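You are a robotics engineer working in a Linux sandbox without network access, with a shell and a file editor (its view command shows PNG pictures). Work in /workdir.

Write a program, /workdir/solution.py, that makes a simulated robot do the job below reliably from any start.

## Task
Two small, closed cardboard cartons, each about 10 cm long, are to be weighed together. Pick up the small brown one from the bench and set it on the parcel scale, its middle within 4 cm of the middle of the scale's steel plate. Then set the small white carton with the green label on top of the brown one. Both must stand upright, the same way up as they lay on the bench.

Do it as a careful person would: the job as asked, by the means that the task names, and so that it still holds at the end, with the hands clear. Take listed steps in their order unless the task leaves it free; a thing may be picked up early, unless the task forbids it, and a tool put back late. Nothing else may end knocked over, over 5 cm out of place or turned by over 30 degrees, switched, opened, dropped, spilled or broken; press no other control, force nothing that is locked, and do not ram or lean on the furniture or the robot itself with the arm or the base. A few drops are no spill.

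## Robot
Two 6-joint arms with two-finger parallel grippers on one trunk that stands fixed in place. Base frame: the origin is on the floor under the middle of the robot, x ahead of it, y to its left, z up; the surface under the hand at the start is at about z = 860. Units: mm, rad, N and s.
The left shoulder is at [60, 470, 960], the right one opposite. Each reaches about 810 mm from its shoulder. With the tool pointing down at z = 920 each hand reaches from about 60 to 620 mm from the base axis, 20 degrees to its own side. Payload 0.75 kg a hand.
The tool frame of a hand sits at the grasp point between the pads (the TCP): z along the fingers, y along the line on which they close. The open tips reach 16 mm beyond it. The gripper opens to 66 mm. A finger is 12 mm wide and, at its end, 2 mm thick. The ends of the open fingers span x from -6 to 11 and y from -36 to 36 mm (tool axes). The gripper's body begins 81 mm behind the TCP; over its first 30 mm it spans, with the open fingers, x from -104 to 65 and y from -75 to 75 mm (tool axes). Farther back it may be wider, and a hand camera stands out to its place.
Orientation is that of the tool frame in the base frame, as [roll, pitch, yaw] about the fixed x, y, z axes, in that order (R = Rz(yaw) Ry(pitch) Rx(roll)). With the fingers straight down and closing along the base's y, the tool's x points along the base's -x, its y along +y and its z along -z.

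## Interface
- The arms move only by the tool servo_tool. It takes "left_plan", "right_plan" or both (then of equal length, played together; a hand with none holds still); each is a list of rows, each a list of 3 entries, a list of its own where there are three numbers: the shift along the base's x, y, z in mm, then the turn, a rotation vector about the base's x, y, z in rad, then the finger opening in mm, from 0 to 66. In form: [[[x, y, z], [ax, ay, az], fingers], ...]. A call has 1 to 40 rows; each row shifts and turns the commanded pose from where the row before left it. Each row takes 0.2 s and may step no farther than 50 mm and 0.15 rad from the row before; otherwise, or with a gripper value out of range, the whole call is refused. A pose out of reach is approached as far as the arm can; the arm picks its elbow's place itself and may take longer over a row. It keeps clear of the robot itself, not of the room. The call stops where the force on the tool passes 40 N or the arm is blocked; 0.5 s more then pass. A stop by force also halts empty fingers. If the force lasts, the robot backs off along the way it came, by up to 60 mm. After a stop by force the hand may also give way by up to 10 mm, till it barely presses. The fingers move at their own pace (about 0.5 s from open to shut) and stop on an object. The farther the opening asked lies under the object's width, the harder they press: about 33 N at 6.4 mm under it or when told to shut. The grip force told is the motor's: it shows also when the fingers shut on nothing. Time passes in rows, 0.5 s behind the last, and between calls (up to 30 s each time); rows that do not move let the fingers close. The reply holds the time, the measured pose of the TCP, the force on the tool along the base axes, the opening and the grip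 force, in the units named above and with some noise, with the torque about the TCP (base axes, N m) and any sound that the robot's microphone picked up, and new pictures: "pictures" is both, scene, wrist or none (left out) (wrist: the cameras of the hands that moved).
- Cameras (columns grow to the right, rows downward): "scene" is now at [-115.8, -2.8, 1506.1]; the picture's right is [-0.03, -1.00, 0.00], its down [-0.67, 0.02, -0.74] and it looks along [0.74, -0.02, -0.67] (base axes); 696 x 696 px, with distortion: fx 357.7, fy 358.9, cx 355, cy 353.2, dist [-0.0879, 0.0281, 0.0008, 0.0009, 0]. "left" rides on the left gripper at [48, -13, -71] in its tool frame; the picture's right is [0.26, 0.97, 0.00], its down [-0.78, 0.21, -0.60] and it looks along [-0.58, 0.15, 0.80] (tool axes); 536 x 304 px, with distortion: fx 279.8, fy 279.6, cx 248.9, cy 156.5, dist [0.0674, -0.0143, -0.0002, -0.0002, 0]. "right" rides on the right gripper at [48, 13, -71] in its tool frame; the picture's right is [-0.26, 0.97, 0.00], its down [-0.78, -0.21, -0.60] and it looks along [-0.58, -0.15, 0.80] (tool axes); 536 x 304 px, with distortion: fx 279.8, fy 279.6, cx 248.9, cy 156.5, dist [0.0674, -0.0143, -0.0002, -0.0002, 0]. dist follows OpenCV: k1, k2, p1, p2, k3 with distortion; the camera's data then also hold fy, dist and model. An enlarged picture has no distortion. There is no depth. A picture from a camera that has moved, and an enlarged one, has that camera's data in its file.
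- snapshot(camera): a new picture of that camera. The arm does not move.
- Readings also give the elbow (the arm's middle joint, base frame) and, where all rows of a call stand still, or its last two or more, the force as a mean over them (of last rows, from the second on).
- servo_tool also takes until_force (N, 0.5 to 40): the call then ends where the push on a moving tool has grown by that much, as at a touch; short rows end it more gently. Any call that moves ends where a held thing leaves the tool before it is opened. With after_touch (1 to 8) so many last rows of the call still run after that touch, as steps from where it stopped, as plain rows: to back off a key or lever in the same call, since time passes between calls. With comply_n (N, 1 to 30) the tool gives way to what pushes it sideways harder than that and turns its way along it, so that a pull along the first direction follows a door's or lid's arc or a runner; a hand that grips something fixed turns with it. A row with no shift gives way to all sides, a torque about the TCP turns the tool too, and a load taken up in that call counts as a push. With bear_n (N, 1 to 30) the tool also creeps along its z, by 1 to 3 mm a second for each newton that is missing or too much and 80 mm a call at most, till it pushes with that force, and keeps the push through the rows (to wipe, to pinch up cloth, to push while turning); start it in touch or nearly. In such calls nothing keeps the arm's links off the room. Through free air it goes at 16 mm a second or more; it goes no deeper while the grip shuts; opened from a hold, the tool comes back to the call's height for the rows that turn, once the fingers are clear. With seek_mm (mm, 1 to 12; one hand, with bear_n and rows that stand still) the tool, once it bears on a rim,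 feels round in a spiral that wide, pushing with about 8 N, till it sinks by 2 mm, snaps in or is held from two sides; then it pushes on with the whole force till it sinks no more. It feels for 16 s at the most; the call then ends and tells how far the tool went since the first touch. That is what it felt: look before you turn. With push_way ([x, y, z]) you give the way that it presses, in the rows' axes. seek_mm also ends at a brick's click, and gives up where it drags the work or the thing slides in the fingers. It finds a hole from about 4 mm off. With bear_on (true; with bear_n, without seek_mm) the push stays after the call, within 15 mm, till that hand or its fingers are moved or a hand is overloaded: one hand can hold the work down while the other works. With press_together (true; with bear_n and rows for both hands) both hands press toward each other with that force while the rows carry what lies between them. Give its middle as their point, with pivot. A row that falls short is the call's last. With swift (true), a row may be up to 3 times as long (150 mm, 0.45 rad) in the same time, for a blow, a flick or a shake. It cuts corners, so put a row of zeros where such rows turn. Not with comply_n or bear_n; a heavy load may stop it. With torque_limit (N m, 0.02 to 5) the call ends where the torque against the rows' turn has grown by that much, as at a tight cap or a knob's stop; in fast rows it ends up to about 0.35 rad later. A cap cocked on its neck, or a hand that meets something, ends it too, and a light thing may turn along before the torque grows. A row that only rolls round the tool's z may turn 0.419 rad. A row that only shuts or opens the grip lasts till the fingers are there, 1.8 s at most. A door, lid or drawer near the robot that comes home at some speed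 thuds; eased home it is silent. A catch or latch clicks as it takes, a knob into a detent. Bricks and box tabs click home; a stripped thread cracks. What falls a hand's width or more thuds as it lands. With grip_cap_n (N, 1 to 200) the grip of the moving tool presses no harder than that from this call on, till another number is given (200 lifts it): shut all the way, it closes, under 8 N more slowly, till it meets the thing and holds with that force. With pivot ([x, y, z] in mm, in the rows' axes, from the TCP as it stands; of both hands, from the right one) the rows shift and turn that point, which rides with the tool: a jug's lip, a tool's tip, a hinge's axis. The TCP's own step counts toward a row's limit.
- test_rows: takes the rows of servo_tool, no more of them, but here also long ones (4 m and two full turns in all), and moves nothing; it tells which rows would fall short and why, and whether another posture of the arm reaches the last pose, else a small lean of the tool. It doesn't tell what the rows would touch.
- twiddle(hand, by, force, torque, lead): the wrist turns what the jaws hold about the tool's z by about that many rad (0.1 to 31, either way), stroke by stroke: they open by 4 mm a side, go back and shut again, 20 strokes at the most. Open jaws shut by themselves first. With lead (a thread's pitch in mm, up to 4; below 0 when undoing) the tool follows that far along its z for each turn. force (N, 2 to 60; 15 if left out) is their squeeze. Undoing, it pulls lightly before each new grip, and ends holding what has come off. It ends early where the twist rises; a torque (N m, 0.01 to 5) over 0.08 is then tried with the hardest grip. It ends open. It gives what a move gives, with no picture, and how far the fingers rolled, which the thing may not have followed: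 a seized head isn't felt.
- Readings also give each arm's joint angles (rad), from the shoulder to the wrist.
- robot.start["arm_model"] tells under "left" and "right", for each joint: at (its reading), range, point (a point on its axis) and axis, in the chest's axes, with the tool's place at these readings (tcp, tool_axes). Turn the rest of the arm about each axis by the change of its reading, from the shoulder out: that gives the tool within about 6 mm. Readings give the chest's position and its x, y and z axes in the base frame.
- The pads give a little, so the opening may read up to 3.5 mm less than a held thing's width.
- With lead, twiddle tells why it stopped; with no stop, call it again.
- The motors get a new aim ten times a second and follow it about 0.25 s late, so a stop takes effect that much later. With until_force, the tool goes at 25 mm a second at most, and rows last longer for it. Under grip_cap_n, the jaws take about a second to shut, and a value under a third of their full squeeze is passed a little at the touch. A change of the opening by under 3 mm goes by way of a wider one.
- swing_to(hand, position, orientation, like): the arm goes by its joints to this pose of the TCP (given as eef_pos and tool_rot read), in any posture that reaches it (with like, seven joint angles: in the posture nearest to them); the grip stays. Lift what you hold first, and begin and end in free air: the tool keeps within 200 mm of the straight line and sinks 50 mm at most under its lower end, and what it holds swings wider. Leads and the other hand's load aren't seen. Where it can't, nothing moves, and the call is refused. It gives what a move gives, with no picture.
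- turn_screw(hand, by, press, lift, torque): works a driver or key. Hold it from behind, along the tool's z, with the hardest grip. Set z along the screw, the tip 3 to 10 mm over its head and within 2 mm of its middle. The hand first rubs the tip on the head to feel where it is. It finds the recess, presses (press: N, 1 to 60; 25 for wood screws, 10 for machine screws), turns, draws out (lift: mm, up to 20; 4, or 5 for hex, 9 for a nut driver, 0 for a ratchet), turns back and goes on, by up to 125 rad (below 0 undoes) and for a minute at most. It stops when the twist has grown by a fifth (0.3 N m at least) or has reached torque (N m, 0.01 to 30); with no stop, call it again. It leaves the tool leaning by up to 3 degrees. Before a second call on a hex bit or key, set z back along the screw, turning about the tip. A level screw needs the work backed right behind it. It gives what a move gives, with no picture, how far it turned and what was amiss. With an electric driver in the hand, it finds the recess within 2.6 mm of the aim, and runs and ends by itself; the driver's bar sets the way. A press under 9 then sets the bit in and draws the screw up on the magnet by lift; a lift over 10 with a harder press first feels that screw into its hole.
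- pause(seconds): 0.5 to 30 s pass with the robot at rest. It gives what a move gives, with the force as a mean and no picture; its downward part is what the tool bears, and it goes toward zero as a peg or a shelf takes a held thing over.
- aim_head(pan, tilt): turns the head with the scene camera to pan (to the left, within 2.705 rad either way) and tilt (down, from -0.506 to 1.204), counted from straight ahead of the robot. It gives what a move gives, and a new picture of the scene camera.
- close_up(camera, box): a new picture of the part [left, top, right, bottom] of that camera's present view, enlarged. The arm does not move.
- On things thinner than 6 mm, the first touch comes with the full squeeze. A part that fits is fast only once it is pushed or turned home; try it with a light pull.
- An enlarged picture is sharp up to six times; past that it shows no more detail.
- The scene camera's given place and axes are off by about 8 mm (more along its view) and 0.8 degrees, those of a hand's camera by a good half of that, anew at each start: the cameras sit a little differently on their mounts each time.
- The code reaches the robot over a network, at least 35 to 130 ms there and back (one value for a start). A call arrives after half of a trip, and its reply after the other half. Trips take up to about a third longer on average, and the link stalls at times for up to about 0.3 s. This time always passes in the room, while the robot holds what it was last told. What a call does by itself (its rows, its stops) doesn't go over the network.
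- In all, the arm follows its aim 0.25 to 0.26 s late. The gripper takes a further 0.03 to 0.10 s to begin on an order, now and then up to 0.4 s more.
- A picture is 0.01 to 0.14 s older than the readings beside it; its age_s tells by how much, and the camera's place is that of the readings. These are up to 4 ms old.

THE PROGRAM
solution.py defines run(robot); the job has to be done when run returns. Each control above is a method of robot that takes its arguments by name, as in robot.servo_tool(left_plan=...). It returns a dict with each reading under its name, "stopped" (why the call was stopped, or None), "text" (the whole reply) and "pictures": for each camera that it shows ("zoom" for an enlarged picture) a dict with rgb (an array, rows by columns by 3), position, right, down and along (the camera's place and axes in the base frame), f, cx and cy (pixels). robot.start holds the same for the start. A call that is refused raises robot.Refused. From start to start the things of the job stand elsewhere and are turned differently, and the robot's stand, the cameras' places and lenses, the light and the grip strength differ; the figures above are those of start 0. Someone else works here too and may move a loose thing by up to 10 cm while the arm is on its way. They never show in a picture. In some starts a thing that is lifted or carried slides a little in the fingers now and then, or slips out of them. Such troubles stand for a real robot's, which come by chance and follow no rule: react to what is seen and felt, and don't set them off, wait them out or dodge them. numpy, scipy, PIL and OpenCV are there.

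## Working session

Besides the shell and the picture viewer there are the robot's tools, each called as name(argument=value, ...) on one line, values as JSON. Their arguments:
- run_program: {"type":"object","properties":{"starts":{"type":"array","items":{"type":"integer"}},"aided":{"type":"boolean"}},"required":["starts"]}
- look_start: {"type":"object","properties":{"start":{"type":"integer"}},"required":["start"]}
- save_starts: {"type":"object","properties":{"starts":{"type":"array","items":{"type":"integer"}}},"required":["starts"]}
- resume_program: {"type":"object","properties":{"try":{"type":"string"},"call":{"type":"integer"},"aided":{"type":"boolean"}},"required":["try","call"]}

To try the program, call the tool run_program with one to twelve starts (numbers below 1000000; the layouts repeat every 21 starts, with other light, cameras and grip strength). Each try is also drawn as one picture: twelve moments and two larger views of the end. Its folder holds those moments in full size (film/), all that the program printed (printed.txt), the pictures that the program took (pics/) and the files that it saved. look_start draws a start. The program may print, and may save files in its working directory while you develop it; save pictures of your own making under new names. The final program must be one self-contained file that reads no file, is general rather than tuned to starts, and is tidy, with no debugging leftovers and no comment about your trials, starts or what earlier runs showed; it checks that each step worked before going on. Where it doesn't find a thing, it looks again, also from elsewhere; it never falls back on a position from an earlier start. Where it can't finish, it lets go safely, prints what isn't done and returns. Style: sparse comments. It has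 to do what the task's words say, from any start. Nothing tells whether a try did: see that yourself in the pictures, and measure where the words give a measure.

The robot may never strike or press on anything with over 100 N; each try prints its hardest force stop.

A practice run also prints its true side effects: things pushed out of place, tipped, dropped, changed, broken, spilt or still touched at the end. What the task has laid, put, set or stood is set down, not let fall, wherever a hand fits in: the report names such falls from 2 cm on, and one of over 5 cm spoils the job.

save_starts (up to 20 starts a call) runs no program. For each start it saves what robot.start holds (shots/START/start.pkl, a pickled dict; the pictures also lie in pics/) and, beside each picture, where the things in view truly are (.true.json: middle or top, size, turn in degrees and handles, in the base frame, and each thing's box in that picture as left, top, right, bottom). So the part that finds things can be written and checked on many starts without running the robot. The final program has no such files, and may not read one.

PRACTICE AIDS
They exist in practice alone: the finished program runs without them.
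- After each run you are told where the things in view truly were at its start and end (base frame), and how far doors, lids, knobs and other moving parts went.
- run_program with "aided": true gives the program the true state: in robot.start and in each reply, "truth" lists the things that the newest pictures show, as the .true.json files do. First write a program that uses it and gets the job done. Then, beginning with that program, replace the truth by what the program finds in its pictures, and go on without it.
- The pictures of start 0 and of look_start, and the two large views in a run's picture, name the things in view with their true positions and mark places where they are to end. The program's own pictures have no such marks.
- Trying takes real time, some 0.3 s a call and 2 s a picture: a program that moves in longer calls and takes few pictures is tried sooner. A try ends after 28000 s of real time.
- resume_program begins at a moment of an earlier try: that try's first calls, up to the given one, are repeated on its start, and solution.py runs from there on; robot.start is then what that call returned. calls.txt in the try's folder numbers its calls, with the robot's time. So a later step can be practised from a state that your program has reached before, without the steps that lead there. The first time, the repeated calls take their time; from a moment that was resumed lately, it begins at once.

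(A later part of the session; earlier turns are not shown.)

```bash
cd /workdir && cat src/03_lid.py src/04_handcam.py
```

```text
# The lid, and where a lid would lie that bore the label of the carton's flank.
LID = pose((0, 0, 23.5))
FLANK = pose((0, -30.5, -18.4), turn([np.pi / 2, 0, 0]))


class Carton:
    """Finds a carton by its label. `candidates`, `fit` and `search_near` deal in the poses of lids."""

    LABEL, LABEL_Y = (90.0, 16.9), 18.9
    XS, YS = np.arange(-47.5, 48), np.arange(-12.5, 11)

    def __init__(self, name, art, card, label):
        self.name = name
        rows = [[SHADES.index(c) / 9 for c in row.ljust(76)] for row in art.split("\n")[1:-1]]
        ink = np.zeros((len(self.YS), len(self.XS)), np.float32)
        ink[6:20, 10:86] = rows[::-1]
        across = np.clip(self.LABEL[1] / 2 + 0.5 - abs(self.YS), 0, 1)[:, None]
        ground = across * np.clip(self.LABEL[0] / 2 + 0.5 - abs(self.XS), 0, 1)
        rim = (1 - across) * (self.YS > 0)[:, None] + 0 * ground
        self.layers = np.dstack([ink, ground, rim, np.ones_like(ink)]).astype(np.float32)
        self.inside = (abs(self.YS) < 7)[:, None] & (abs(self.XS) < 42)
        self.core = (self.YS < 7)[:, None] & (abs(self.XS) < 42)
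        lid = np.zeros((56, 96, 3), np.float32) + card
        lid[34:] += ((ground[..., None] * np.subtract(label, card) + ink[..., None] * np.subtract(245, label))[:22])
        lid[27:29] *= 0.55
        self.lid = lid.astype(np.float32)

    def candidates(self, view, planes, reach, cell, squash=np.eye(3)):
        """Lid poses found by shifting each of the given poses in its own plane, best first."""
        model = self.features(cv2.resize(self.lid, None, fx=1 / cell, fy=1 / cell, interpolation=cv2.INTER_AREA))
        h, w = model.shape[:2]
        n = int(reach / cell)
        xs, ys = [(np.arange(size + 2 * n) - n - (size - 1) / 2) * cell for size in (w, h)]
        found = []
        for T in planes:
            sheet = pose(T[:3, 3], squash @ T[:3, :3])
            image, seen = view.flatten(sheet, xs, ys)
            score = masked_correlation(self.features(image), seen, model)
            if reach > 100:
                # A long straight edge scores all along its length, a lid only in one place.
                beside = np.pad(score, ((0, 0), (w, w))).clip(0)
                score -= np.maximum(beside[:, :-2 * w], beside[:, 2 * w:]) / 2
            for _ in range(4 if reach > 100 else 2):
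                i, j = np.unravel_index(score.argmax(), score.shape)
                found.append((float(score[i, j]), pose(apply(sheet, ((j - n) * cell, (i - n) * cell, 0)), T[:3, :3])))
                cv2.circle(score, (int(j), int(i)), int(25 / cell), -1, -1)
        return [T for score, T in sorted(found, key=lambda item: -item[0]) if score > 0.3]

    @staticmethod
    def features(image):
        log = np.log(cv2.GaussianBlur(image, (0, 0), 0.8) + 20)
        return 2 * log - 1.2 * log.mean(2, keepdims=True)

    def fit(self, view, guess, lean_sd=0.1, blurs=(3, 2, 2, 1.4, 1.4, 1, 1, 0.7, 0.7, 0.7)):
        """Fits the label to the picture in all six freedoms. Returns the pose and how well the print agrees."""
        to_label = pose((0, self.LABEL_Y, 0))
        T = start = guess @ to_label
        P = grid(self.XS, self.YS)
        prior = 1 / np.array([40, 40, 25, lean_sd, lean_sd, 0.3]) ** 2
        for sigma in blurs:
            image, seen = view.flatten(T, self.XS, self.YS, 3)
            ray = P - (inv(T) @ view.T)[:3, 3]
            if seen[self.inside].mean() < 0.2 or ray[0, 0, 2] > -5:
                return guess, 0.0
            cover = blur(seen, sigma)[..., None] + 1e-6
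            image, layers = [blur(a * seen[..., None], sigma) / cover for a in (image, self.layers)]
            use = cv2.erode(seen, np.ones((3, 3)), borderValue=0) > 0
            if sigma < 1.2:
                use &= self.core
            colours = np.linalg.lstsq(layers[use], image[use], rcond=1e-4)[0]
            model = layers @ colours
            gy, gx = [g[use] for g in np.gradient((model + image) / 2, axis=(0, 1))]
            x, y, slope = P[use][:, :1], P[use][:, 1:2], (ray[..., :2] / ray[..., 2:])[use]
            gz = -(gx * slope[:, :1] + gy * slope[:, 1:])
            J = np.stack([gx, gy, gz, gz * y, -gz * x, gy * x - gx * y], -1).reshape(-1, 6)
            residual = (model - image)[use]
            size = norm(residual, axis=1)
            spread = 1.5 * np.median(size) + 2
            weight = np.repeat(1 / (1 + (size / (2 * spread)) ** 2), 3) / (spread * 4 * sigma) ** 2
            off = inv(start) @ T
            step = np.linalg.solve(J.T @ (J * weight[:, None]) + np.diag(prior),
                                   J.T @ (weight * residual.ravel()) - prior * np.r_[off[:3, 3], rotvec(off)])
            T = T @ pose(step[:3], turn(step[3:]))
        text = use & self.inside
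        if text.sum() < 100 or layers[text, 0].std() < 0.1 or colours[0].mean() < 40:
            return guess, 0.0
        return T @ inv(to_label), float(np.corrcoef(image[text, 0], layers[text, 0])[0, 1])

    def search_near(self, view, guess, reach):
        planes = [guess @ pose((0, 0, dz), turn([0, pitch, yaw]))
                  for dz in (-10, 0, 10) for pitch in (-0.06, 0.06) for yaw in np.arange(-0.24, 0.25, 0.08)]
        best = guess, 0.0
        for T in self.candidates(view, planes, reach, 2)[:12]:
            best = max(best, self.fit(view, T), key=lambda item: item[1])
            if best[1] > 0.93:
                break
        return best

    def level_lids(self, view, centre):
        planes = [level(*centre, yaw) for yaw in np.arange(36) * np.pi / 18]
        return islice(distinct(self.candidates(view, planes, 330, 3)), 6)

    def tilted_lids(self, view, centre):
        sight = unit(centre - view.T[:3, 3])
        tilts = [turn([lean * np.cos(way), lean * np.sin(way), 0]) for lean in (0.35, 0.7, 1.1, np.pi / 2)
                 for way in np.linspace(0, 2 * np.pi, int(17 * np.sin(lean)) + 1, endpoint=False)]
        planes = [pose(centre, R @ turn(yaw * UP)) for R in tilts if R[:, 2] @ sight < -0.35 for yaw in YAWS]
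        return islice(distinct(self.candidates(view, planes, 200, 3, np.eye(3) - np.outer(sight, UP) / sight[2])), 8)

    def behind(self, view, lid):
        """The carton's pose, given a label. That may be the flank's, and from afar it may slant either way."""
        label = lid @ pose((0, self.LABEL_Y, 0))
        sight = unit(label[:3, 3] - view.T[:3, 3])
        mirrored = pose(label[:3, 3], (np.eye(3) - 2 * np.outer(sight, sight)) @ label[:3, :3] * [1, 1, -1])
        options = [T @ pose((0, -self.LABEL_Y, 0)) @ inv(face) for T in (label, mirrored) for face in (LID, FLANK)]
        outline = Outline(view, label[:3, 3])
        fits = [outline.fit(T, 0.08) for T in options]
        best = np.argmax([share + 0.12 * upright(T) for T, (_, share) in zip(options, fits)])
        trace(None, "behind", shares=[share for _, share in fits], best=best)  #DEV
        return options[0] if best == 0 and upright(options[0]) else fits[best][0]

    def facing(self, view, T, expected):
        """Of the four ways round that fit the outline T, the one that shows its labels where the picture has them."""
        def evidence(U):
            total = -0.01 * norm(rotvec(U @ inv(expected)))
            for lid in (U @ LID, U @ FLANK):
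                frontal = unit(view.T[:3, 3] - lid[:3, 3]) @ lid[:3, 2]
                total += max(frontal - 0.1, 0) * (self.fit(view, lid, 0.03)[1] - 0.5)
            return total
        return max((T @ pose(rotation=turn(np.pi * axis)) for axis in np.eye(4, 3)), key=evidence)

    def locate(self, view, expected, reach):
        """The carton near an expected pose, by the label on top or, if there is none, by its edges; or None."""
        for face in (LID, FLANK):
            if face[:3, 2] @ top_face(expected)[:3, 2] > 0.9:
                lid, match = self.fit(view, expected @ face, 0.025) if reach < 40 else (None, 0)
                if match < 0.9:
                    lid, match = self.search_near(view, expected @ face, reach)
                trace(None, "sight", match=match, T=lid @ inv(face), expected=expected, view=view)  #DEV
                return lid @ inv(face) if match > 0.8 else None
        poses = [pose(expected[:3, 3] + dz * UP, turn(yaw * UP) @ expected[:3, :3])
                 for dz in (-8, 0, 8) for yaw in (-0.1, 0, 0.1)]
        T, share = Outline(view, expected[:3, 3]).search(poses, reach if reach > 40 else 10, 0.04)
        trace(None, "sight", match=share, T=T, expected=expected, view=view)  #DEV
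        return T if share > 0.55 else None


def distinct(poses):
    kept = []
    for T in poses:
        if all(abs(T - U)[:3].dot([40, 0, 0, 1]).max() > 25 for U in kept):
            kept.append(T)
            yield T


def masked_correlation(image, seen, model):
    """Normalised correlation of a colour model with the seen part of an image, at every shift."""
    h, w = model.shape[:2]
    model = model - model.mean((0, 1))

    def slide(a, b):
        return cv2.matchTemplate(np.ascontiguousarray(a), np.ascontiguousarray(b), cv2.TM_CCORR)

    def total(a):
        sums = cv2.integral(a, sdepth=cv2.CV_64F)
        return sums[h:, w:] - sums[:-h, w:] - sums[h:, :-w] + sums[:-h, :-w]

    image = (image - image.mean((0, 1))) * seen[..., None]
    n = np.maximum(total(seen), 1)
    image_sum = total(image)
    model_sum = np.dstack([slide(seen, model[..., c]) for c in range(3)])
    both = slide(image, model) - (image_sum * model_sum).sum(2) / n
    image_var = total((image ** 2).sum(2)) - (image_sum ** 2).sum(2) / n
    model_var = slide(seen, (model ** 2).sum(2)) - (model_sum ** 2).sum(2) / n
    score = both / np.sqrt(np.maximum(image_var, 0.3 * model_var).clip(1e-3) * model_var.clip(1e-3))
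    return (score * np.clip(n / (0.5 * h * w), 0, 1)).astype(np.float32)


BROWN = Carton("brown", BROWN_PRINT, card=(174, 138, 96), label=(70, 71, 74))
WHITE = Carton("white", WHITE_PRINT, card=(181, 177, 168), label=(62, 117, 68))


class HandCamera:
    """A hand's camera. Its place on the gripper is measured from the outline of the open fingers."""

    # Outer, end and inner edge of a finger in tool axes, y counted from its pad.
    EDGES = np.array([[[14.59, 13.44, -12], [9.26, 2.5, 14]],
                      [[8.5, -0.44, 15.96], [-0.7, 0.22, 14.15]],
                      [[-1.29, 0.15, 13], [-14.88, 3.86, -25]]])

    def __init__(self, side):
        along, right = np.array([-0.577, 0.153 * side, 0.8023]), np.array([0.256 * side, 0.9667, 0])
        self.nominal = pose((48, -13 * side, -71), turn(rotvec(np.array([right, np.cross(along, right), along]).T)))
        self.error = np.zeros(6)
        self.backdrop = None
        self.quality = 0.0

    def mount(self, error=None):
        e = self.error if error is None else error
        return pose(self.nominal[:3, 3] + e[:3], turn(e[3:]) @ self.nominal[:3, :3])

    def edges(self, gap):
        edges = self.EDGES + [0, gap / 2, 0]
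        return np.concatenate([edges, (edges * [1, -1, 1])[::-1, ::-1]])

    def calibrate(self, picture, gap):
        view = View(picture)
        grey = cv2.GaussianBlur(view.rgb.mean(2), (0, 0), 0.7)
        # The fingers are dark in every picture; what lies behind them is bright in at least one.
        self.backdrop = grey if self.backdrop is None else np.maximum(self.backdrop, grey)
        edges = self.edges(gap)
        runs = np.repeat(edges[:, 1] - edges[:, 0], 10, 0)
        points = np.repeat(edges[:, 0], 10, 0) + runs * np.tile(np.linspace(0.15, 0.85, 10), 6)[:, None]

        def outline(error):
            view.T = self.mount(error)
            uv = view.pixels(points)
            run = view.pixels(points + 0.01 * runs) - uv
            return uv, run[:, ::-1] * [-1, 1] / norm(run, axis=1, keepdims=True)

        def contrast(image, uv, out):
            a, b = [cv2.remap(image, (uv + d).astype(np.float32), None, cv2.INTER_LINEAR,
                              borderMode=cv2.BORDER_REPLICATE) for d in (out, -out)]
            return a - b

        log = np.log(self.backdrop + 10)
        shifts = grid(np.arange(-48, 49, 3), np.arange(-48, 49, 3)).reshape(-1, 1, 3)[..., :2]
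        trials = []
        for depth in range(-18, 19, 6):
            error = np.r_[self.nominal[:3, 2] * depth, 0, 0, 0]
            uv, out = outline(error)
            score = contrast(log, uv + shifts, 3 * out).clip(-0.3, 0.5).mean(1)
            trials.append((score.max(), error, uv + shifts[score.argmax()]))
        _, error, target = max(trials, key=lambda trial: trial[0])
        prior = 1 / np.array([4, 4, 5, 0.006, 0.006, 0.006]) ** 2
        for span in (0, 0, 8, 5, 4, 3, 2, 2):
            uv, out = outline(error)
            if span:
                s = np.arange(-span, span + 0.1, 0.25)
                rise = contrast(self.backdrop, uv[:, None] + s[:, None] * out[:, None], 0.75 * out[:, None])
                peak = rise.max(1, keepdims=True)
                share = (rise - peak / 2).clip(0) * (abs(s - s[rise.argmax(1), None]) < 2) + 1e-9
                miss = share @ s / share.sum(1)
                weight = (peak[:, 0] > 12) / (1 + (4 * miss / span) ** 2)
            else:
                miss, weight = ((target - uv) * out).sum(1), np.full(len(uv), 0.1)
            J = np.stack([((outline(error + d)[0] - uv) * out).sum(1) / 1e-4 for d in np.eye(6) * 1e-4], 1)
            error = error + np.linalg.solve(J.T @ (J * weight[:, None]) / 0.4 + np.diag(prior),
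                                            J.T @ (weight * miss) / 0.4 - prior * error)
        if weight.mean() > self.quality:
            self.error, self.quality = error, weight.mean()

    def view(self, picture, tool, gap):
        if gap > OPEN - 1 and self.quality < 0.9:
            self.calibrate(picture, gap)
        view = View(picture, self.mount())
        for finger in self.edges(gap).reshape(2, 6, 3):
            uv = view.pixels(finger)
            ends = [uv[a] + (uv[a] - uv[b]) * 3 for a, b in ((5, 4), (0, 1))]
            cv2.fillPoly(view.hidden, [np.vstack([uv, ends]).round().astype(np.int32)], 1)
        view.hidden = cv2.dilate(view.hidden, np.ones((7, 7)))
        view.T = tool @ view.T
        return view
```

```bash
cd /workdir && cat src/05_plate.py src/06_head.py src/08_plan.py
```

```text
def plate_candidates(view, centre, reach, yaws):
    """Rectangles of the plate's size that have an edge along each side, best first."""
    cell = 3.0
    span = np.arange(-reach - 180, reach + 180, cell)
    half = (PLATE / 2 / cell).round().astype(int)
    found = []
    for yaw in yaws:
        T = level(centre[0], centre[1], PLATE_Z - 2, yaw)
        image, seen = view.flatten(T, span, span, 1)
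        log = np.log(cv2.GaussianBlur(image, (0, 0), 0.8) + 25)
        log = 3 * log - 2 * log.mean(2, keepdims=True)
        gy, gx = [norm(g, axis=2) * cv2.erode(seen, np.ones((5, 5))) for g in np.gradient(log, axis=(0, 1))]
        ends = cv2.dilate(cv2.blur(np.tanh((gx - gy).clip(0) / 0.07), (1, 2 * half[1] - 8)), np.ones((1, 5)))
        sides = cv2.dilate(cv2.blur(np.tanh((gy - gx).clip(0) / 0.07), (2 * half[0] - 8, 1)), np.ones((5, 1)))
        four = np.array([np.roll(ends, s * half[0], 1) for s in (1, -1)]
                        + [np.roll(sides, s * half[1], 0) for s in (1, -1)])
        inner = cv2.blur(np.tanh((gx + gy) / 0.1), tuple(2 * half - 14))
        score = (four.mean(0) + four.min(0)) / 2 - inner
        score[abs(span) > reach] = score[:, abs(span) > reach] = -1
        i, j = np.unravel_index(cv2.blur(score, (3, 3)).argmax(), score.shape)
        found.append((float(score[i, j]), T @ pose((span[j], span[i], 2))))
    return sorted(found, key=lambda item: -item[0])


def fit_plate(view, T):
    """Draws the plate's outline onto the edges in the picture. Returns the pose and the share found of each side."""
    along = np.linspace(-0.42, 0.42, 24)
    out = np.repeat([[1, 0, 0], [-1, 0, 0], [0, 1, 0], [0, -1, 0]], len(along), 0)
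    rim = (out / 2 + out[:, [1, 0, 2]] * np.tile(along, 4)[:, None]) * np.r_[PLATE, 0]
    rise = 0.0
    for span in (16, 12, 8, 5, 4, 3):
        eye = (inv(T) @ view.T)[:3, 3]
        points = rim - np.outer(((eye - rim) * out).sum(1) > 0, [0, 0, PLATE_RIM])
        s = np.arange(-span - 2, span + 2.1, 0.5)
        colours, seen = view.sample(apply(T, points[:, None] + s[:, None] * out[:, None]))
        log = np.log(cv2.blur(colours, (1, 1)) + 25)
        step = norm(log[:, 8:] - log[:, :-8], axis=2) * seen[:, 4:-4]
        share = (step - 0.7 * step.max(1, keepdims=True)).clip(0) * (abs(s[4:-4] - s[4 + step.argmax(1), None]) < 3)
        miss = share @ s[4:-4] / (share.sum(1) + 1e-9)
        weight = (step.max(1) > 0.07) / (1 + (3 * miss / span) ** 2) ** 2
        ray = points - eye
        J = np.c_[out[:, :2], -(out * ray).sum(1) / ray[:, 2], np.cross(points, out)[:, 2]]
        prior = np.array([1e-3, 1e-3, 4e-3, 1])
        move = np.linalg.solve(J.T @ (J * weight[:, None]) + np.diag(prior),
                               J.T @ (weight * miss) - prior * [0, 0, rise, 0])
        rise += move[2]
        T = T @ level(*move)
    return T, ((step.max(1) > 0.07) & (abs(miss) < 2)).reshape(4, -1).mean(1)


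def face_panel(view, T):
    """Turns the plate's frame so that +y points to the dark panel with the display."""
    def darkness(side):
        strip = grid(np.linspace(-125, 125, 30), side * (PLATE[1] / 2 + np.linspace(35, 55, 5)), -20)
        colours = view.sample(apply(T, strip))[0]
        return -np.median(colours[..., 0])
    return T if darkness(1) > darkness(-1) else T @ level(0, 0, 0, np.pi)


class Sighting:
    """Something as the head camera saw it, and the height at which it must be."""

    def __init__(self, head, T, z, range_sd):
        self.head, self.raw, self.z, self.range_sd = head, inv(head.fix) @ T, z, range_sd
        self.felt, self.doubted = None, False

    def place(self, fix):
        eye, T = apply(fix, self.head.eye), fix @ self.raw
        ray = T[:3, 3] - eye
        stretch = (self.z - eye[2]) / ray[2]
        return shifted(settled(T), (stretch - 1) * ray), (stretch - 1) * norm(ray)

    @property
    def T(self):
        return self.place(self.head.fix)[0]


class Head:
    """The scene camera. Its error is worked out from known heights and from where the hands found things."""

    def __init__(self, robot):
        self.robot = robot
        self.aim(0.0, 0.8)

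    def aim(self, pan, tilt):
        self.fix, self.sightings = np.eye(4), []
        self.picture = self.robot.aim_head(pan=pan, tilt=tilt)["pictures"]["scene"]
        self.eye = np.array(self.picture["position"], float)

    def view(self, picture=None):
        view = View(picture or self.picture)
        view.T = self.fix @ view.T
        return view

    def snapshot(self):
        self.picture = self.robot.snapshot(camera="scene")["pictures"]["scene"]

    def zoom(self, point, radius):
        whole = self.view()
        size = np.array(whole.rgb.shape[1::-1])
        half = int(np.clip(radius * whole.f[0] / norm(point - self.eye), size[0] / 12, size.min() / 2))
        u, v = np.clip(whole.pixels(point), half, size - half).astype(int).tolist()
        reply = self.robot.close_up(camera="scene", box=[u - half, v - half, u + half, v + half])
        return self.view(reply["pictures"]["zoom"])

    def calibrate(self):
        def fix_of(error):
            return pose(self.eye + error[:3], turn(error[3:])) @ pose(-self.eye)

        def residuals(error):
            out = list(error / [9, 8, 9, 0.014, 0.014, 0.014])
            for sighting in self.sightings:
                T, miss = sighting.place(fix_of(error))
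                out.append(miss / sighting.range_sd)
                if sighting.felt is not None:
                    out.extend((T[:2, 3] - sighting.felt) / 6)
            return out

        self.fix = fix_of(least_squares(residuals, np.zeros(6), x_scale=[1, 1, 1, 1e-3, 1e-3, 1e-3],
                                        loss="soft_l1", f_scale=2).x)


def largest(mask):
    labels = cv2.connectedComponents(mask.astype(np.uint8))[1]
    return labels == np.bincount(labels[labels > 0], minlength=2).argmax()


def scale_blocks(plate):
    height = PLATE_Z - BENCH_Z
    return [Block(plate, (*PLATE, height)), Block(plate @ pose((0, (PLATE[1] + PANEL[1]) / 2, PANEL[2] - height)), PANEL)]


class Room:
    """What stands on the bench: known blocks, and columns wherever the picture shows something other than wood."""

    CELL = 10.0
    XS, YS, ZS = np.arange(100, 1000, CELL), np.arange(-700, 800, CELL), np.arange(0, 270, CELL)
    TALL = 14

    def __init__(self, view, blocks, ignored, margin=0):
        self.blocks, self.margin = blocks, margin
        floor = grid(self.XS, self.YS, BENCH_Z)
        log = np.log(cv2.medianBlur(view.rgb, 3) + 10)
        middle = view.sample(grid(np.arange(250, 700, 10), np.arange(-400, 500, 10), BENCH_Z))[0]
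        log -= np.median(np.log(middle + 10), axis=(0, 1))
        warmth = log[..., 0] - log[..., 2]
        wood = (log.mean(2) > -0.38) & (warmth > -0.33) & (warmth < 0.25)
        known = np.max([view.silhouette(corners) for corners in [block.corners for block in blocks] + ignored], 0)
        other = ~wood & (cv2.dilate(known, np.ones((13, 13))) == 0)
        other = cv2.morphologyEx(other.astype(np.uint8), cv2.MORPH_OPEN, np.ones((5, 5)))
        other |= ~largest(other == 0) & (cv2.morphologyEx(other, cv2.MORPH_CLOSE, np.ones((25, 25))) > 0)

        def lookup(mask, z):
            return cv2.remap(mask.astype(np.uint8), view.pixels(floor + [0, 0, z]).astype(np.float32), None,
                             cv2.INTER_NEAREST)

        bare = largest(cv2.morphologyEx(lookup(other == 0, 0), cv2.MORPH_OPEN, np.ones((5, 5))))
        bench = cv2.morphologyEx((np.cumsum(bare, 1) > 2).astype(np.uint8), cv2.MORPH_CLOSE, np.ones((21, 1)))
        solid = np.cumprod([lookup(other, z) * bench for z in self.ZS], 0).astype(np.uint8)
        self.free = self.CELL * distance_transform_edt(np.pad(bench * (1 - solid[0]), 1))[1:-1, 1:-1]
        tall = cv2.dilate(solid[self.TALL], np.ones((7, 7)))
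        self.low = BENCH_Z + cv2.dilate((self.CELL * solid.sum(0) * (1 - tall)).astype(np.float32), np.ones((5, 5)))
        # Flaps of open boxes lean out over the bench.
        solid[self.TALL:] = tall
        solid[-1, 0, 0] = 1
        self.gap = self.CELL * distance_transform_edt(1 - solid)

    def including(self, block):
        room = copy(self)
        room.blocks = self.blocks + [block]
        return room

    def at(self, field, points):
        index = (points[..., ::-1] - [BENCH_Z, self.YS[0], self.XS[0]]) / self.CELL
        index = np.clip(index[..., -field.ndim:].round().astype(int), 0, np.array(field.shape) - 1)
        return field[tuple(np.moveaxis(index, -1, 0))]

    def crowding(self, points):
        """Cost of how near a set of hand points (last but one axis) comes to things."""
        near = np.min([block.distance(points).min(-1) for block in self.blocks], 0) - self.margin
        above = points[..., 2].min(-1) - BENCH_Z
        return (over(14, np.minimum(near, above + 5), 7) + over(4, np.minimum(near, above), 1.2)
                + over(30, self.at(self.gap, points).min(-1), 12))

    def height(self, points, margin=22):
        """The height to be cleared at and around these points."""
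        height = self.at(self.low, points)
        for block in self.blocks:
            height = np.where(block.distance(points, 2) < margin, np.maximum(height, block.top), height)
        return height


Grasp = namedtuple("Grasp", "tilt shift depth lean")
Move = namedtuple("Move", "cost purpose arm face grasp place")
DEEP, FIRM, SHALLOW = 18, 11, -3
LEANS = (0, -0.1, 0.1, -0.2, 0.2)
RELAY_COST = 2.5


def grasp_pose(tilt, shift, depth, lean):
    """The tool in the frame of a face, fingers closing across it, tilted towards its +x and leaning to a side."""
    middle = (depth + FINGERTIP) / 2
    return pose((shift, 0, -middle), turn([lean, 0, 0])) @ pose((0, 0, middle - depth), turn([0, -tilt, 0]) @ DOWN)


def grasp_cost(tilt, shift, depth, lean):
    steep = (tilt / (0.6 if tilt > 0 else 0.45)) ** 2
    return steep + steep ** 2 / 2 + (shift / 15) ** 2 + (DEEP - depth) / 4 + over(FIRM, depth, 8) + (lean / 0.05) ** 2


def costs(arm, room, faces, grasps, headroom=(30,)):
    """Cost of each grasp (last axis) on each face pose, including the room needed to come from above."""
    tools = np.asarray(faces)[..., None, :, :] @ grasps
    cost = arm.strain(tools)
    for up in headroom:
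        span = arm.span(shifted(tools, up * UP))
        cost += np.where(span < REACH + 12, over(span, 560, 22), np.inf)
    fit = np.isfinite(cost)
    cloud = placed(tools[fit], HAND_POINTS)
    cost[fit] += room.crowding(cloud) + over(30, room.at(room.gap, cloud + 50 * UP).min(-1), 15)
    return cost


def refit(move, room, T):
    """The best grasp near the planned one, now that the hand has seen the carton."""
    old, longest = move.grasp, size_from(move.face)[0] / 2 - 18
    depths = np.clip(old.depth + np.array([-7, -3, 0, 3]), FIRM if old.depth >= FIRM else SHALLOW, DEEP)
    near = [Grasp(*g) for g in product(old.tilt + np.radians(np.arange(-6, 9, 2)), np.arange(-longest, longest + 1, 4),
                                       np.unique(depths), LEANS)]
    cost = costs(move.arm, room, T @ move.face, np.array([grasp_pose(*g) for g in near]), ())
    cost += [grasp_cost(*g) + norm(np.subtract(g, old) / [0.04, 6, 3, np.inf]) ** 2 for g in near]
    return near[cost.argmin()] if np.isfinite(cost.min()) else old


class Planner:
    """Proposes next moves for a carton. Fingers may lean to get at it; once shut, they hold it square."""

    GRASPS = [Grasp(*g) for g in product(np.radians(np.arange(-35, 58, 5)), range(-30, 31, 10),
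                                         (DEEP, FIRM, 4, SHALLOW), LEANS)]
    POSES = np.array([grasp_pose(*g) for g in GRASPS])
    COSTS = np.array([grasp_cost(*g) for g in GRASPS])
    SQUARE = POSES[::len(LEANS)]
    _, SHIFTS, DEPTHS, _ = np.array(GRASPS[::len(LEANS)]).T

    def __init__(self, arms, room, T, shunned):
        self.arms, self.room, self.T = arms, room, T
        self.faces = top_face(T) @ np.array([np.eye(4), HALF_TURN])
        self.size = size_from(self.faces[0])
        self.pick = {}
        for arm in arms:
            cost = costs(arm, room, T @ self.faces, self.POSES) + self.COSTS
            for tool in shunned[arm]:
                unlike = ((T @ self.faces)[:, None] @ self.POSES - tool)[..., :3, :]
                cost += 3 * np.exp(-norm(unlike * [4, 4, 4, 0.05], axis=(2, 3)) ** 2)
            self.pick[arm] = cost.reshape(2, -1, len(LEANS))
            self.pick[arm][:, abs(self.SHIFTS) > self.size[0] / 2 - 18] = np.inf
        self.spots, self.spot_costs = self.free_spots()

    def free_spots(self):
        """Poses on the bench, by place and yaw, with room for a carton."""
        room = self.room
        spots = np.array([[level(*spot, yaw) for yaw in YAWS]
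                          for spot in grid(np.arange(230, 620, 30), np.arange(-270, 330, 30), BENCH_Z).reshape(-1, 3)])
        foot = placed(spots, grid((-50, 0, 50), (-30, 30)).reshape(-1, 3))
        space = np.min([block.distance(foot, 2) for block in room.blocks] + [room.at(room.free, foot) - 10], 0).min(-1)
        cost = np.where(space > 18, over(55, space, 20), np.inf) + norm((spots - self.T)[..., :3, 3], axis=-1) / 400
        usable = np.isfinite(cost).any(1)
        return spots[usable], cost[usable]

    def best(self, purpose, arm, flip, grasps, places, place_costs):
        """The cheapest pair of one of these grasps and one of these poses of the grasped face."""
        total = place_costs + self.pick[arm][flip, grasps].min(-1)
        *where, g = np.unravel_index(total.argmin(), total.shape)
        grasp = self.GRASPS[grasps[g] * len(LEANS) + self.pick[arm][flip, grasps[g]].argmin()]
        return Move(total.min(), purpose, arm, self.faces[flip], grasp, places[tuple(where)] @ inv(self.faces[flip]))

    def to_spot(self, purpose, arm, flip, attitude, extra):
        grasps = np.argsort(self.pick[arm][flip].min(-1))[:6]
        places = self.spots @ attitude
        cost = costs(arm, self.room, places, self.SQUARE[grasps]) + (self.spot_costs + extra)[..., None]
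        return self.best(purpose, arm, flip, grasps, places, cost)

    def deliveries(self, goals, dislike, headroom, goal_ready):
        """Straight to one of the lid's goal poses, or to a spot from where one of the arms gets it there."""
        firm = np.flatnonzero(self.DEPTHS >= FIRM)
        plain = (self.DEPTHS[firm] == DEEP) & (self.SHIFTS[firm] == 0)
        finish = {arm: costs(arm, self.room, goals, self.SQUARE[firm], headroom) + dislike[:, None] for arm in self.arms}
        if goal_ready:
            for arm, flip in product(self.arms, (0, 1)):
                yield self.best("to its goal", arm, flip, firm, goals, finish[arm])
        if len(self.spots) == 0:
            return
        attitude, takes = pose(CARTON[2] * UP), []
        for arm in self.arms:
            onward = np.where(plain, finish[arm].min(0) + self.COSTS[firm * len(LEANS)], np.inf)
            usable = np.argsort(onward)[:8]
            take = (costs(arm, self.room, self.spots @ attitude, self.SQUARE[firm[usable]]) + onward[usable]).min(-1)
            takes += [take, np.roll(take, len(YAWS) // 2, 1)]
        onward = np.min(takes, 0) + norm((self.spots - goals[0])[..., :3, 3], axis=-1) / 400 + RELAY_COST
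        for arm, flip in product(self.arms, (0, 1)):
            yield self.to_spot("to a free spot", arm, flip, attitude, onward)

    def rolls(self):
        """Sets the carton on an edge, past its tipping point, so that it settles nearer to upright."""
        _, width, height = self.size
        for arm, flip, side, beyond in product(self.arms, (0, 1), (1, -1), (0.17, 0.3, 0.5)):
            rising = side * self.faces[flip][:3, 1]
            if rising[2] < -0.5 or len(self.spots) == 0:
                continue
            R = turn([side * (np.arctan2(width, height) + beyond), 0, 0])
            attitude = pose(abs(R[2]) @ self.size / 2 * UP, R) @ pose(height / 2 * UP)
            yield self.to_spot("to roll it over", arm, flip, attitude, rising[1] + over(0.5, beyond, 0.17))
```

```bash
cd /workdir && cat src/07_arm.py
```

```text
DOWN = np.diag([-1.0, 1.0, -1.0])
UPPER_ARM, FOREARM, HAND = 305.9, 300.0, 200.0
REACH = 601.0
STRETCHED = 0.8
# Per joint: its give in rad per N m, and the torques that overcome its friction in either sense.
GIVE = np.array([4, 6.6, 4, 10, 10, 0]) / 1000
FRICTION = np.array([[-0.45, -4.2, -1.9, -0.15, -0.37, -0.05], [0.35, 2.3, 1.4, 0.12, 0.37, 0.05]])
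HAND_POINTS = np.array(
    [(x, s * min(35.5 + 0.42 * (14 - z), 66), z) for z in (*range(16, -45, -5), -60) for s in (1, -1)
     for x in (9 + 0.2 * (14 - z), -1 - 0.36 * (14 - z))]
    + list(product((-35, 35), (-75, -25, 25, 75), (-81, -111)))
    + [(x, y, z) for x, z in ((65, -65), (65, -90), (-70, -88), (-104, -95), (-104, -135)) for y in (-25, 25)]
    + list(product((-35, 35), (-35, 35), (-160, -230))), float)


def in_turns(path):
    """Near full stretch, the friction of a rising shoulder and a folding elbow reads as 40 N, so they take turns."""
    fold = path[0][2]
    for i, (start, end) in enumerate(zip(path, path[1:]), 2):
        if fold > STRETCHED or end[2] < fold + 0.003 or end[1] > start[1]:
            fold = end[2]
            yield end
            continue
        for q in np.linspace(start, end, int(abs(end[2] - start[2]) / 0.06) + 2)[1:]:
            yield np.r_[q[0], q[1] - 0.004, fold - 0.004, q[3:]]
            if q[2] > fold + 0.03 or i == len(path):
                yield np.r_[q[:2], fold, q[3:]]
                yield q
                fold = q[2]


class Linkage:
    """The geometry of one arm. Poses are true ones as far as known; `skew` is how the hand is off its readings."""

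    def __init__(self, side):
        self.shoulder = np.array([60.0, 470.0 * side, 960.0])
        self.skew = np.eye(3)

    def as_read(self, tools):
        tools = tools.copy()
        tools[..., :3, :3] = self.skew.T @ tools[..., :3, :3]
        return tools

    def wrist(self, readings):
        return readings[..., :3, 3] - HAND * readings[..., :3, 2] - self.shoulder

    def span(self, tools):
        return norm(self.wrist(self.as_read(tools)), axis=-1)

    def joints(self, readings):
        """Angles of base, shoulder, elbow, forearm roll, wrist bend and wrist spin."""
        x, y, z = np.moveaxis(self.wrist(readings), -1, 0)
        fold = np.arccos(np.clip((x * x + y * y + z * z - UPPER_ARM ** 2 - FOREARM ** 2) / (2 * UPPER_ARM * FOREARM), -1, 1))
        pitch = np.arctan2(np.hypot(x, y), z) - np.arctan2(FOREARM * np.sin(fold), UPPER_ARM + FOREARM * np.cos(fold))
        azimuth = np.arctan2(y, x)
        ca, sa, c, s = [f(angle)[..., None] for angle in (azimuth, pitch + fold) for f in (np.cos, np.sin)]
        x, y, z = np.moveaxis(readings[..., :3, :3], -2, 0)
        x, y = ca * x + sa * y, ca * y - sa * x
        x, z = c * x - s * z, s * x + c * z
        return np.stack([azimuth, pitch, fold, np.arctan2(y[..., 2], x[..., 2]), np.arccos(z[..., 2].clip(-1, 1)),
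                         np.arctan2(z[..., 1], -z[..., 0])], -1)

    def pose_at(self, q):
        upper = Rotation.from_euler("ZY", q[:2]).as_matrix()
        fore = upper @ turn([0, q[2], 0])
        hand = fore @ Rotation.from_euler("ZYZ", q[3:]).as_matrix()
        return pose(self.shoulder + (UPPER_ARM * upper + FOREARM * fore + HAND * hand)[:, 2], hand)

    def torques(self, q, force, torque):
        """The motors' torques that read as this force and torque."""
        T = self.pose_at(q)
        return -np.array([(self.wrist(U) - self.wrist(T)) @ force / 1000 + rotvec(U @ inv(T)) @ torque
                          for U in map(self.pose_at, q + np.eye(6) * 1e-4)]) / 1e-4

    def friction(self, q):
        """The shoulder's friction grows with the weight on it."""
        return FRICTION * [1, (norm(self.wrist(self.pose_at(q))[:2]) + 70) / 570, 1, 1, 1, 1]

    def strain(self, tools):
        """Cost of holding these tool poses; infinite where the joints don't allow them."""
        span, q = self.span(tools), self.joints(self.as_read(tools))
        roll, bend, spin = q[..., 3], q[..., 4], abs(q[..., 5])
        # The hand stays bent down from the forearm, so that no way between two poses straightens the wrist.
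        droop = np.arctan2(np.sin(bend) * np.cos(roll), np.cos(bend))
        cost = over(span, 535, 22) + over(spin, 2, 0.6) + over(0.7, droop, 0.25)
        return np.where((span < REACH) & (span > 200) & (droop > 0.35) & (bend < 2.1) & (spin < 2.85), cost, np.inf)

    def within_reach(self, tools):
        wrist = self.wrist(self.as_read(tools))
        out = norm(wrist[..., :2], axis=-1, keepdims=True)
        excess = (out - np.sqrt(REACH ** 2 - wrist[..., 2:] ** 2)).clip(0)
        return shifted(tools, -wrist * [1, 1, 0] * excess / out)

    def polar(self, T):
        wrist = self.wrist(T)
        azimuth = np.arctan2(wrist[1], wrist[0])
        angles = Rotation.from_matrix(turn([0, 0, -azimuth]) @ T[:3, :3] @ DOWN).as_euler("ZYX")
        return np.r_[azimuth, norm(wrist[:2]), wrist[2], angles]

    def sweep(self, start, end, bow):
        """Tool poses from start to end round the shoulder, drawn in by `bow` half-way."""
        s = np.linspace(0, 1, 160)
        q = self.polar(start) + np.outer(s, self.polar(end) - self.polar(start))
        q[:, 1] = np.maximum(q[:, 1] - bow * np.sin(np.pi * s), min(q[0, 1], q[-1, 1], 260))
        tools = np.tile(np.eye(4), (len(s), 1, 1))
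        tools[:, :3, :3] = Rotation.from_euler("ZYX", q[:, 3:] + q[:, :1] * [1, 0, 0]).as_matrix() @ DOWN
        wrist = np.c_[q[:, 1] * np.cos(q[:, 0]), q[:, 1] * np.sin(q[:, 0]), q[:, 2]]
        return shifted(tools, self.shoulder + wrist + HAND * tools[:, :3, 2])

    def route(self, start, end, room, load=np.zeros((0, 3))):
        """A way between two poses that rises over low things and passes tall ones."""
        if room is None:
            return self.sweep(start, end, 0)
        points = np.vstack([HAND_POINTS, load])
        routes = []
        for bow in (0, 50, 100, 160):
            tools = self.sweep(start, end, bow)
            cloud = placed(tools, points)
            lift = (room.height(cloud) + CLEARANCE - cloud[..., 2]).max(1).clip(0)
            run = np.r_[0, np.cumsum(norm(np.diff(cloud[..., :2], axis=0), axis=2).max(1))]
            lift = (lift - 1.2 * (abs(run - run[:, None]) - 12).clip(0)).max(1)
            tools = self.within_reach(shifted(tools, np.outer(lift, UP)))
            gap = room.at(room.gap, placed(tools, points)).min(1)
            rise, fall = [self.within_reach(shifted(np.tile(T, (20, 1, 1)), np.outer(np.linspace(0, up, 20), UP)))
                          for T, up in ((start, lift[0]), (end, lift[-1]))]
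            routes.append((over(45, gap, 1).mean() + bow / 5 + lift.mean() / 2,
                           np.concatenate([rise, tools, fall[::-1]])))
        return min(routes, key=lambda item: item[0])[1]


class Arm(Linkage):
    """Drives one arm. Each joint's command leads it by its sag and by the give that its friction takes."""

    def __init__(self, robot, name):
        super().__init__(SIDE[name])
        self.robot, self.name = robot, name
        self.home = pose((230, 520 * SIDE[name], 1080), DOWN)
        self.camera = HandCamera(SIDE[name])
        self.sag, self.stiffness = np.zeros(6), np.ones((2, 6))
        self.opening = OPEN
        self.read(robot.start)
        self.restart()
        self.camera.view(robot.start["pictures"][name], self.tool, self.gap)

    def read(self, reply):
        self.reply = reply
        self.reading = pose(reply[self.name + "_eef_pos"],
                            Rotation.from_euler("xyz", reply[self.name + "_tool_rot"]).as_matrix())
        self.gap = reply[self.name + "_finger_gap"]

    def restart(self):
        self.command, self.aim, self.sense = self.reading, self.reading, np.full(6, 0.5)

    @property
    def tool(self):
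        return pose(self.reading[:3, 3], self.skew @ self.reading[:3, :3])

    @property
    def target(self):
        return pose(self.aim[:3, 3], self.skew @ self.aim[:3, :3])

    @property
    def lag(self):
        return (self.aim - self.reading)[:3, 3]

    @property
    def parked(self):
        return norm((self.reading - self.home)[:3, 3]) < 40

    @property
    def holding(self):
        return self.opening == 0 and CARTON[2] - 7 < self.gap < CARTON[1] + 3.5

    def send(self, rows, **options):
        self.read(self.robot.servo_tool(**{self.name + "_plan": rows}, **options))
        trace(self, "play" if np.any(rows[0][0]) else "grip")  #DEV
        if self.reply["stopped"]:
            print(f"The {self.name} arm {self.reply['stopped']}")
            self.restart()
        return not self.reply["stopped"]

    def stand(self, rows, **options):
        self.send([[[0, 0, 0], [0, 0, 0], self.opening]] * rows, **options)

    def grip(self, opening):
        self.opening = opening
        self.stand(4)

    def play(self, tools, free=True):
        """Moves through the poses. Returns whether all rows ran."""
        aims = self.as_read(self.within_reach(np.asarray(tools)))
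        path = self.joints(np.concatenate([[self.reading], aims]))
        rows, last = [], path[0].copy()
        for q in in_turns(path) if self.holding else path[1:]:
            turning = abs(q - last) > 0.0015
            self.sense[turning], last[turning] = (q > last)[turning], q[turning]
            drag = (self.friction(q) * self.stiffness * [1 - self.sense, self.sense]).sum(0)
            command = self.pose_at(q + self.sag + GIVE * drag)
            shift, spin = (command - self.command)[:3, 3], rotvec(command @ inv(self.command))
            n = int(max(norm(shift) / 48, norm(spin) / 0.14)) + 1
            rows += [[(shift / n).tolist(), (spin / n).tolist(), self.opening]] * n
            self.command = command
        self.aim = aims[-1]
        return all(self.send(rows[first:first + 40]) for first in range(0, len(rows), 40)) and self.learn(path[0], free)

    def learn(self, before, free):
        """Updates the sag from the motors' torques, and in free air the friction. Returns whether the arm followed."""
        q = self.joints(self.reading)
        effort = self.torques(q, self.reply[self.name + "_contact_force"], self.reply[self.name + "_wrist_torque"])
        felt = self.pose_at(q + self.sag + GIVE * effort)
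        if norm((felt - self.command)[:3, 3]) > 55 or norm(rotvec(felt @ inv(self.command))) > 0.2:
            print(f"The {self.name} arm fell short.")
            self.command, self.aim = felt, self.reading
            return False
        gain = 0.65 if norm(q - before) < 0.3 else 0.9
        self.sag = np.clip(self.sag + gain * (self.joints(self.command) - q - GIVE * effort - self.sag), -0.12, 0.12)
        if free:
            excess = effort / self.friction(q) - self.stiffness
            telling = (self.sense == [[0], [1]]) & ((excess > 0) | ((q - before) * [[-1], [1]] > 0.004))
            self.stiffness = np.clip(self.stiffness + 0.35 * excess * telling, 0.6, 1.6)
        return True

    def glide(self, target, free=True):
        """Straight to the target in one call."""
        start = self.target
        shift, spin = (target - start)[:3, 3], rotvec(target @ inv(start))
        n = int(max(norm(shift) / 12, norm(spin) / 0.05)) + 1
        return self.play([pose(start[:3, 3] + s * shift, turn(s * spin) @ start[:3, :3])
                          for s in np.arange(1, n + 1) / n], free)

    def settle(self, target, tolerance, tries):
        """Goes to the target, and again until the hand is within the tolerance, given in tool axes."""
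        for _ in range(tries):
            if not self.glide(target):
                return False
            if (abs(self.lag @ target[:3, :3]) < tolerance).all():
                break
        return True

    def press_on(self, target, step):
        """Straight to the target in steps. Returns False as soon as something holds the hand back."""
        shift = (target - self.target)[:3, 3]
        way, n = shift / norm(shift), int(norm(shift) / step) + 1
        return all(self.glide(shifted(target, -shift * left / n), free=False) and self.lag @ way < 7
                   for left in range(n - 1, -1, -1))

    def relax(self):
        self.sense[:] = 0.5
        self.play([self.tool], free=False)

    def follow(self, tools, speed, spin, longest=np.inf):
        """Along the poses, or the first `longest` rows' worth of them. Returns whether their end was reached."""
        turns = Rotation.from_matrix(tools[1:, :3, :3] @ np.swapaxes(tools[:-1, :3, :3], 1, 2)).magnitude()
        time = np.r_[0, np.cumsum(np.maximum(norm(np.diff(tools[:, :3, 3], axis=0), axis=1) / speed, turns / spin))]
        end = time[-1] if time[-1] < 1.5 * longest else longest
        s = np.linspace(0, np.pi, int(end * np.pi / 2) + 3)[1:]
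        rows = np.searchsorted(time, end * (1 - np.cos(s)) / 2).clip(0, len(tools) - 1)
        return self.play(tools[rows]) and end == time[-1]

    def travel(self, end, room):
        return self.follow(self.route(self.target, end, room), 42, 0.13)

    def park(self, room):
        for _ in range(4):
            if self.parked:
                return
            if not self.travel(self.home, room):
                self.glide(shifted(self.tool, 40 * UP))
        raise Failure(f"the {self.name} arm is blocked")

    def look(self):
        self.stand(1, pictures="wrist")
        return self.camera.view(self.reply["pictures"][self.name], self.tool, self.gap)

    def sight(self, carton, expected, reach):
        """Finds a carton of known orientation in the hand's picture and learns the hand's skew from it."""
        T = carton.locate(self.look(), expected, reach)
        if T is None:
            return None
        error = expected[:3, :3] @ T[:3, :3].T
        if norm(rotvec(error @ self.skew)) > 0.25:
            return None
        self.skew = error @ self.skew
        return pose(self.reading[:3, 3] + error @ (T - self.reading)[:3, 3], expected[:3, :3])

    def inspect(self, carton, held):
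        """The held carton's pose in the tool. It is measured anew where its lid shows, since it may slide."""
        if held[2, 2] > -0.3:
            return held
        view = self.look()
        best = held, 0.7
        for slide in (0, 6, 12, 18, 24):
            lid, match = carton.fit(view, self.tool @ held @ shifted(LID, -slide * UP), 0.06)
            T = inv(self.tool) @ lid
            if match > best[1] and abs(T[1, 3]) < 4 and abs(T[1, 1]) > 0.97:
                best = T @ inv(LID), match
            if best[1] > 0.88:
                break
        trace(self, "inspect", match=best[1], T=best[0], expected=held)  #DEV
        return best[0]

    def set_down(self, held):
        """Lowers the held carton until something bears it."""
        T = self.target @ held
        self.press_on(shifted(self.target, (BENCH_Z - 35 + half_height(T) - T[2, 3]) * UP), 4)
        self.relax()

    def let_go(self, distance):
        """Opens the hand and draws it back."""
        if self.opening != OPEN:
            self.grip(OPEN)
        start = self.target
        for out in np.r_[5:40:9, distance]:
            self.glide(shifted(start, min(out, distance) * way_out(start)))


def way_out(tool):
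    """Between straight up and back along the fingers, without moving towards either of them."""
    return unit(UP - tool[:3, 2] - tool[2, 1] * tool[:3, 1])
```

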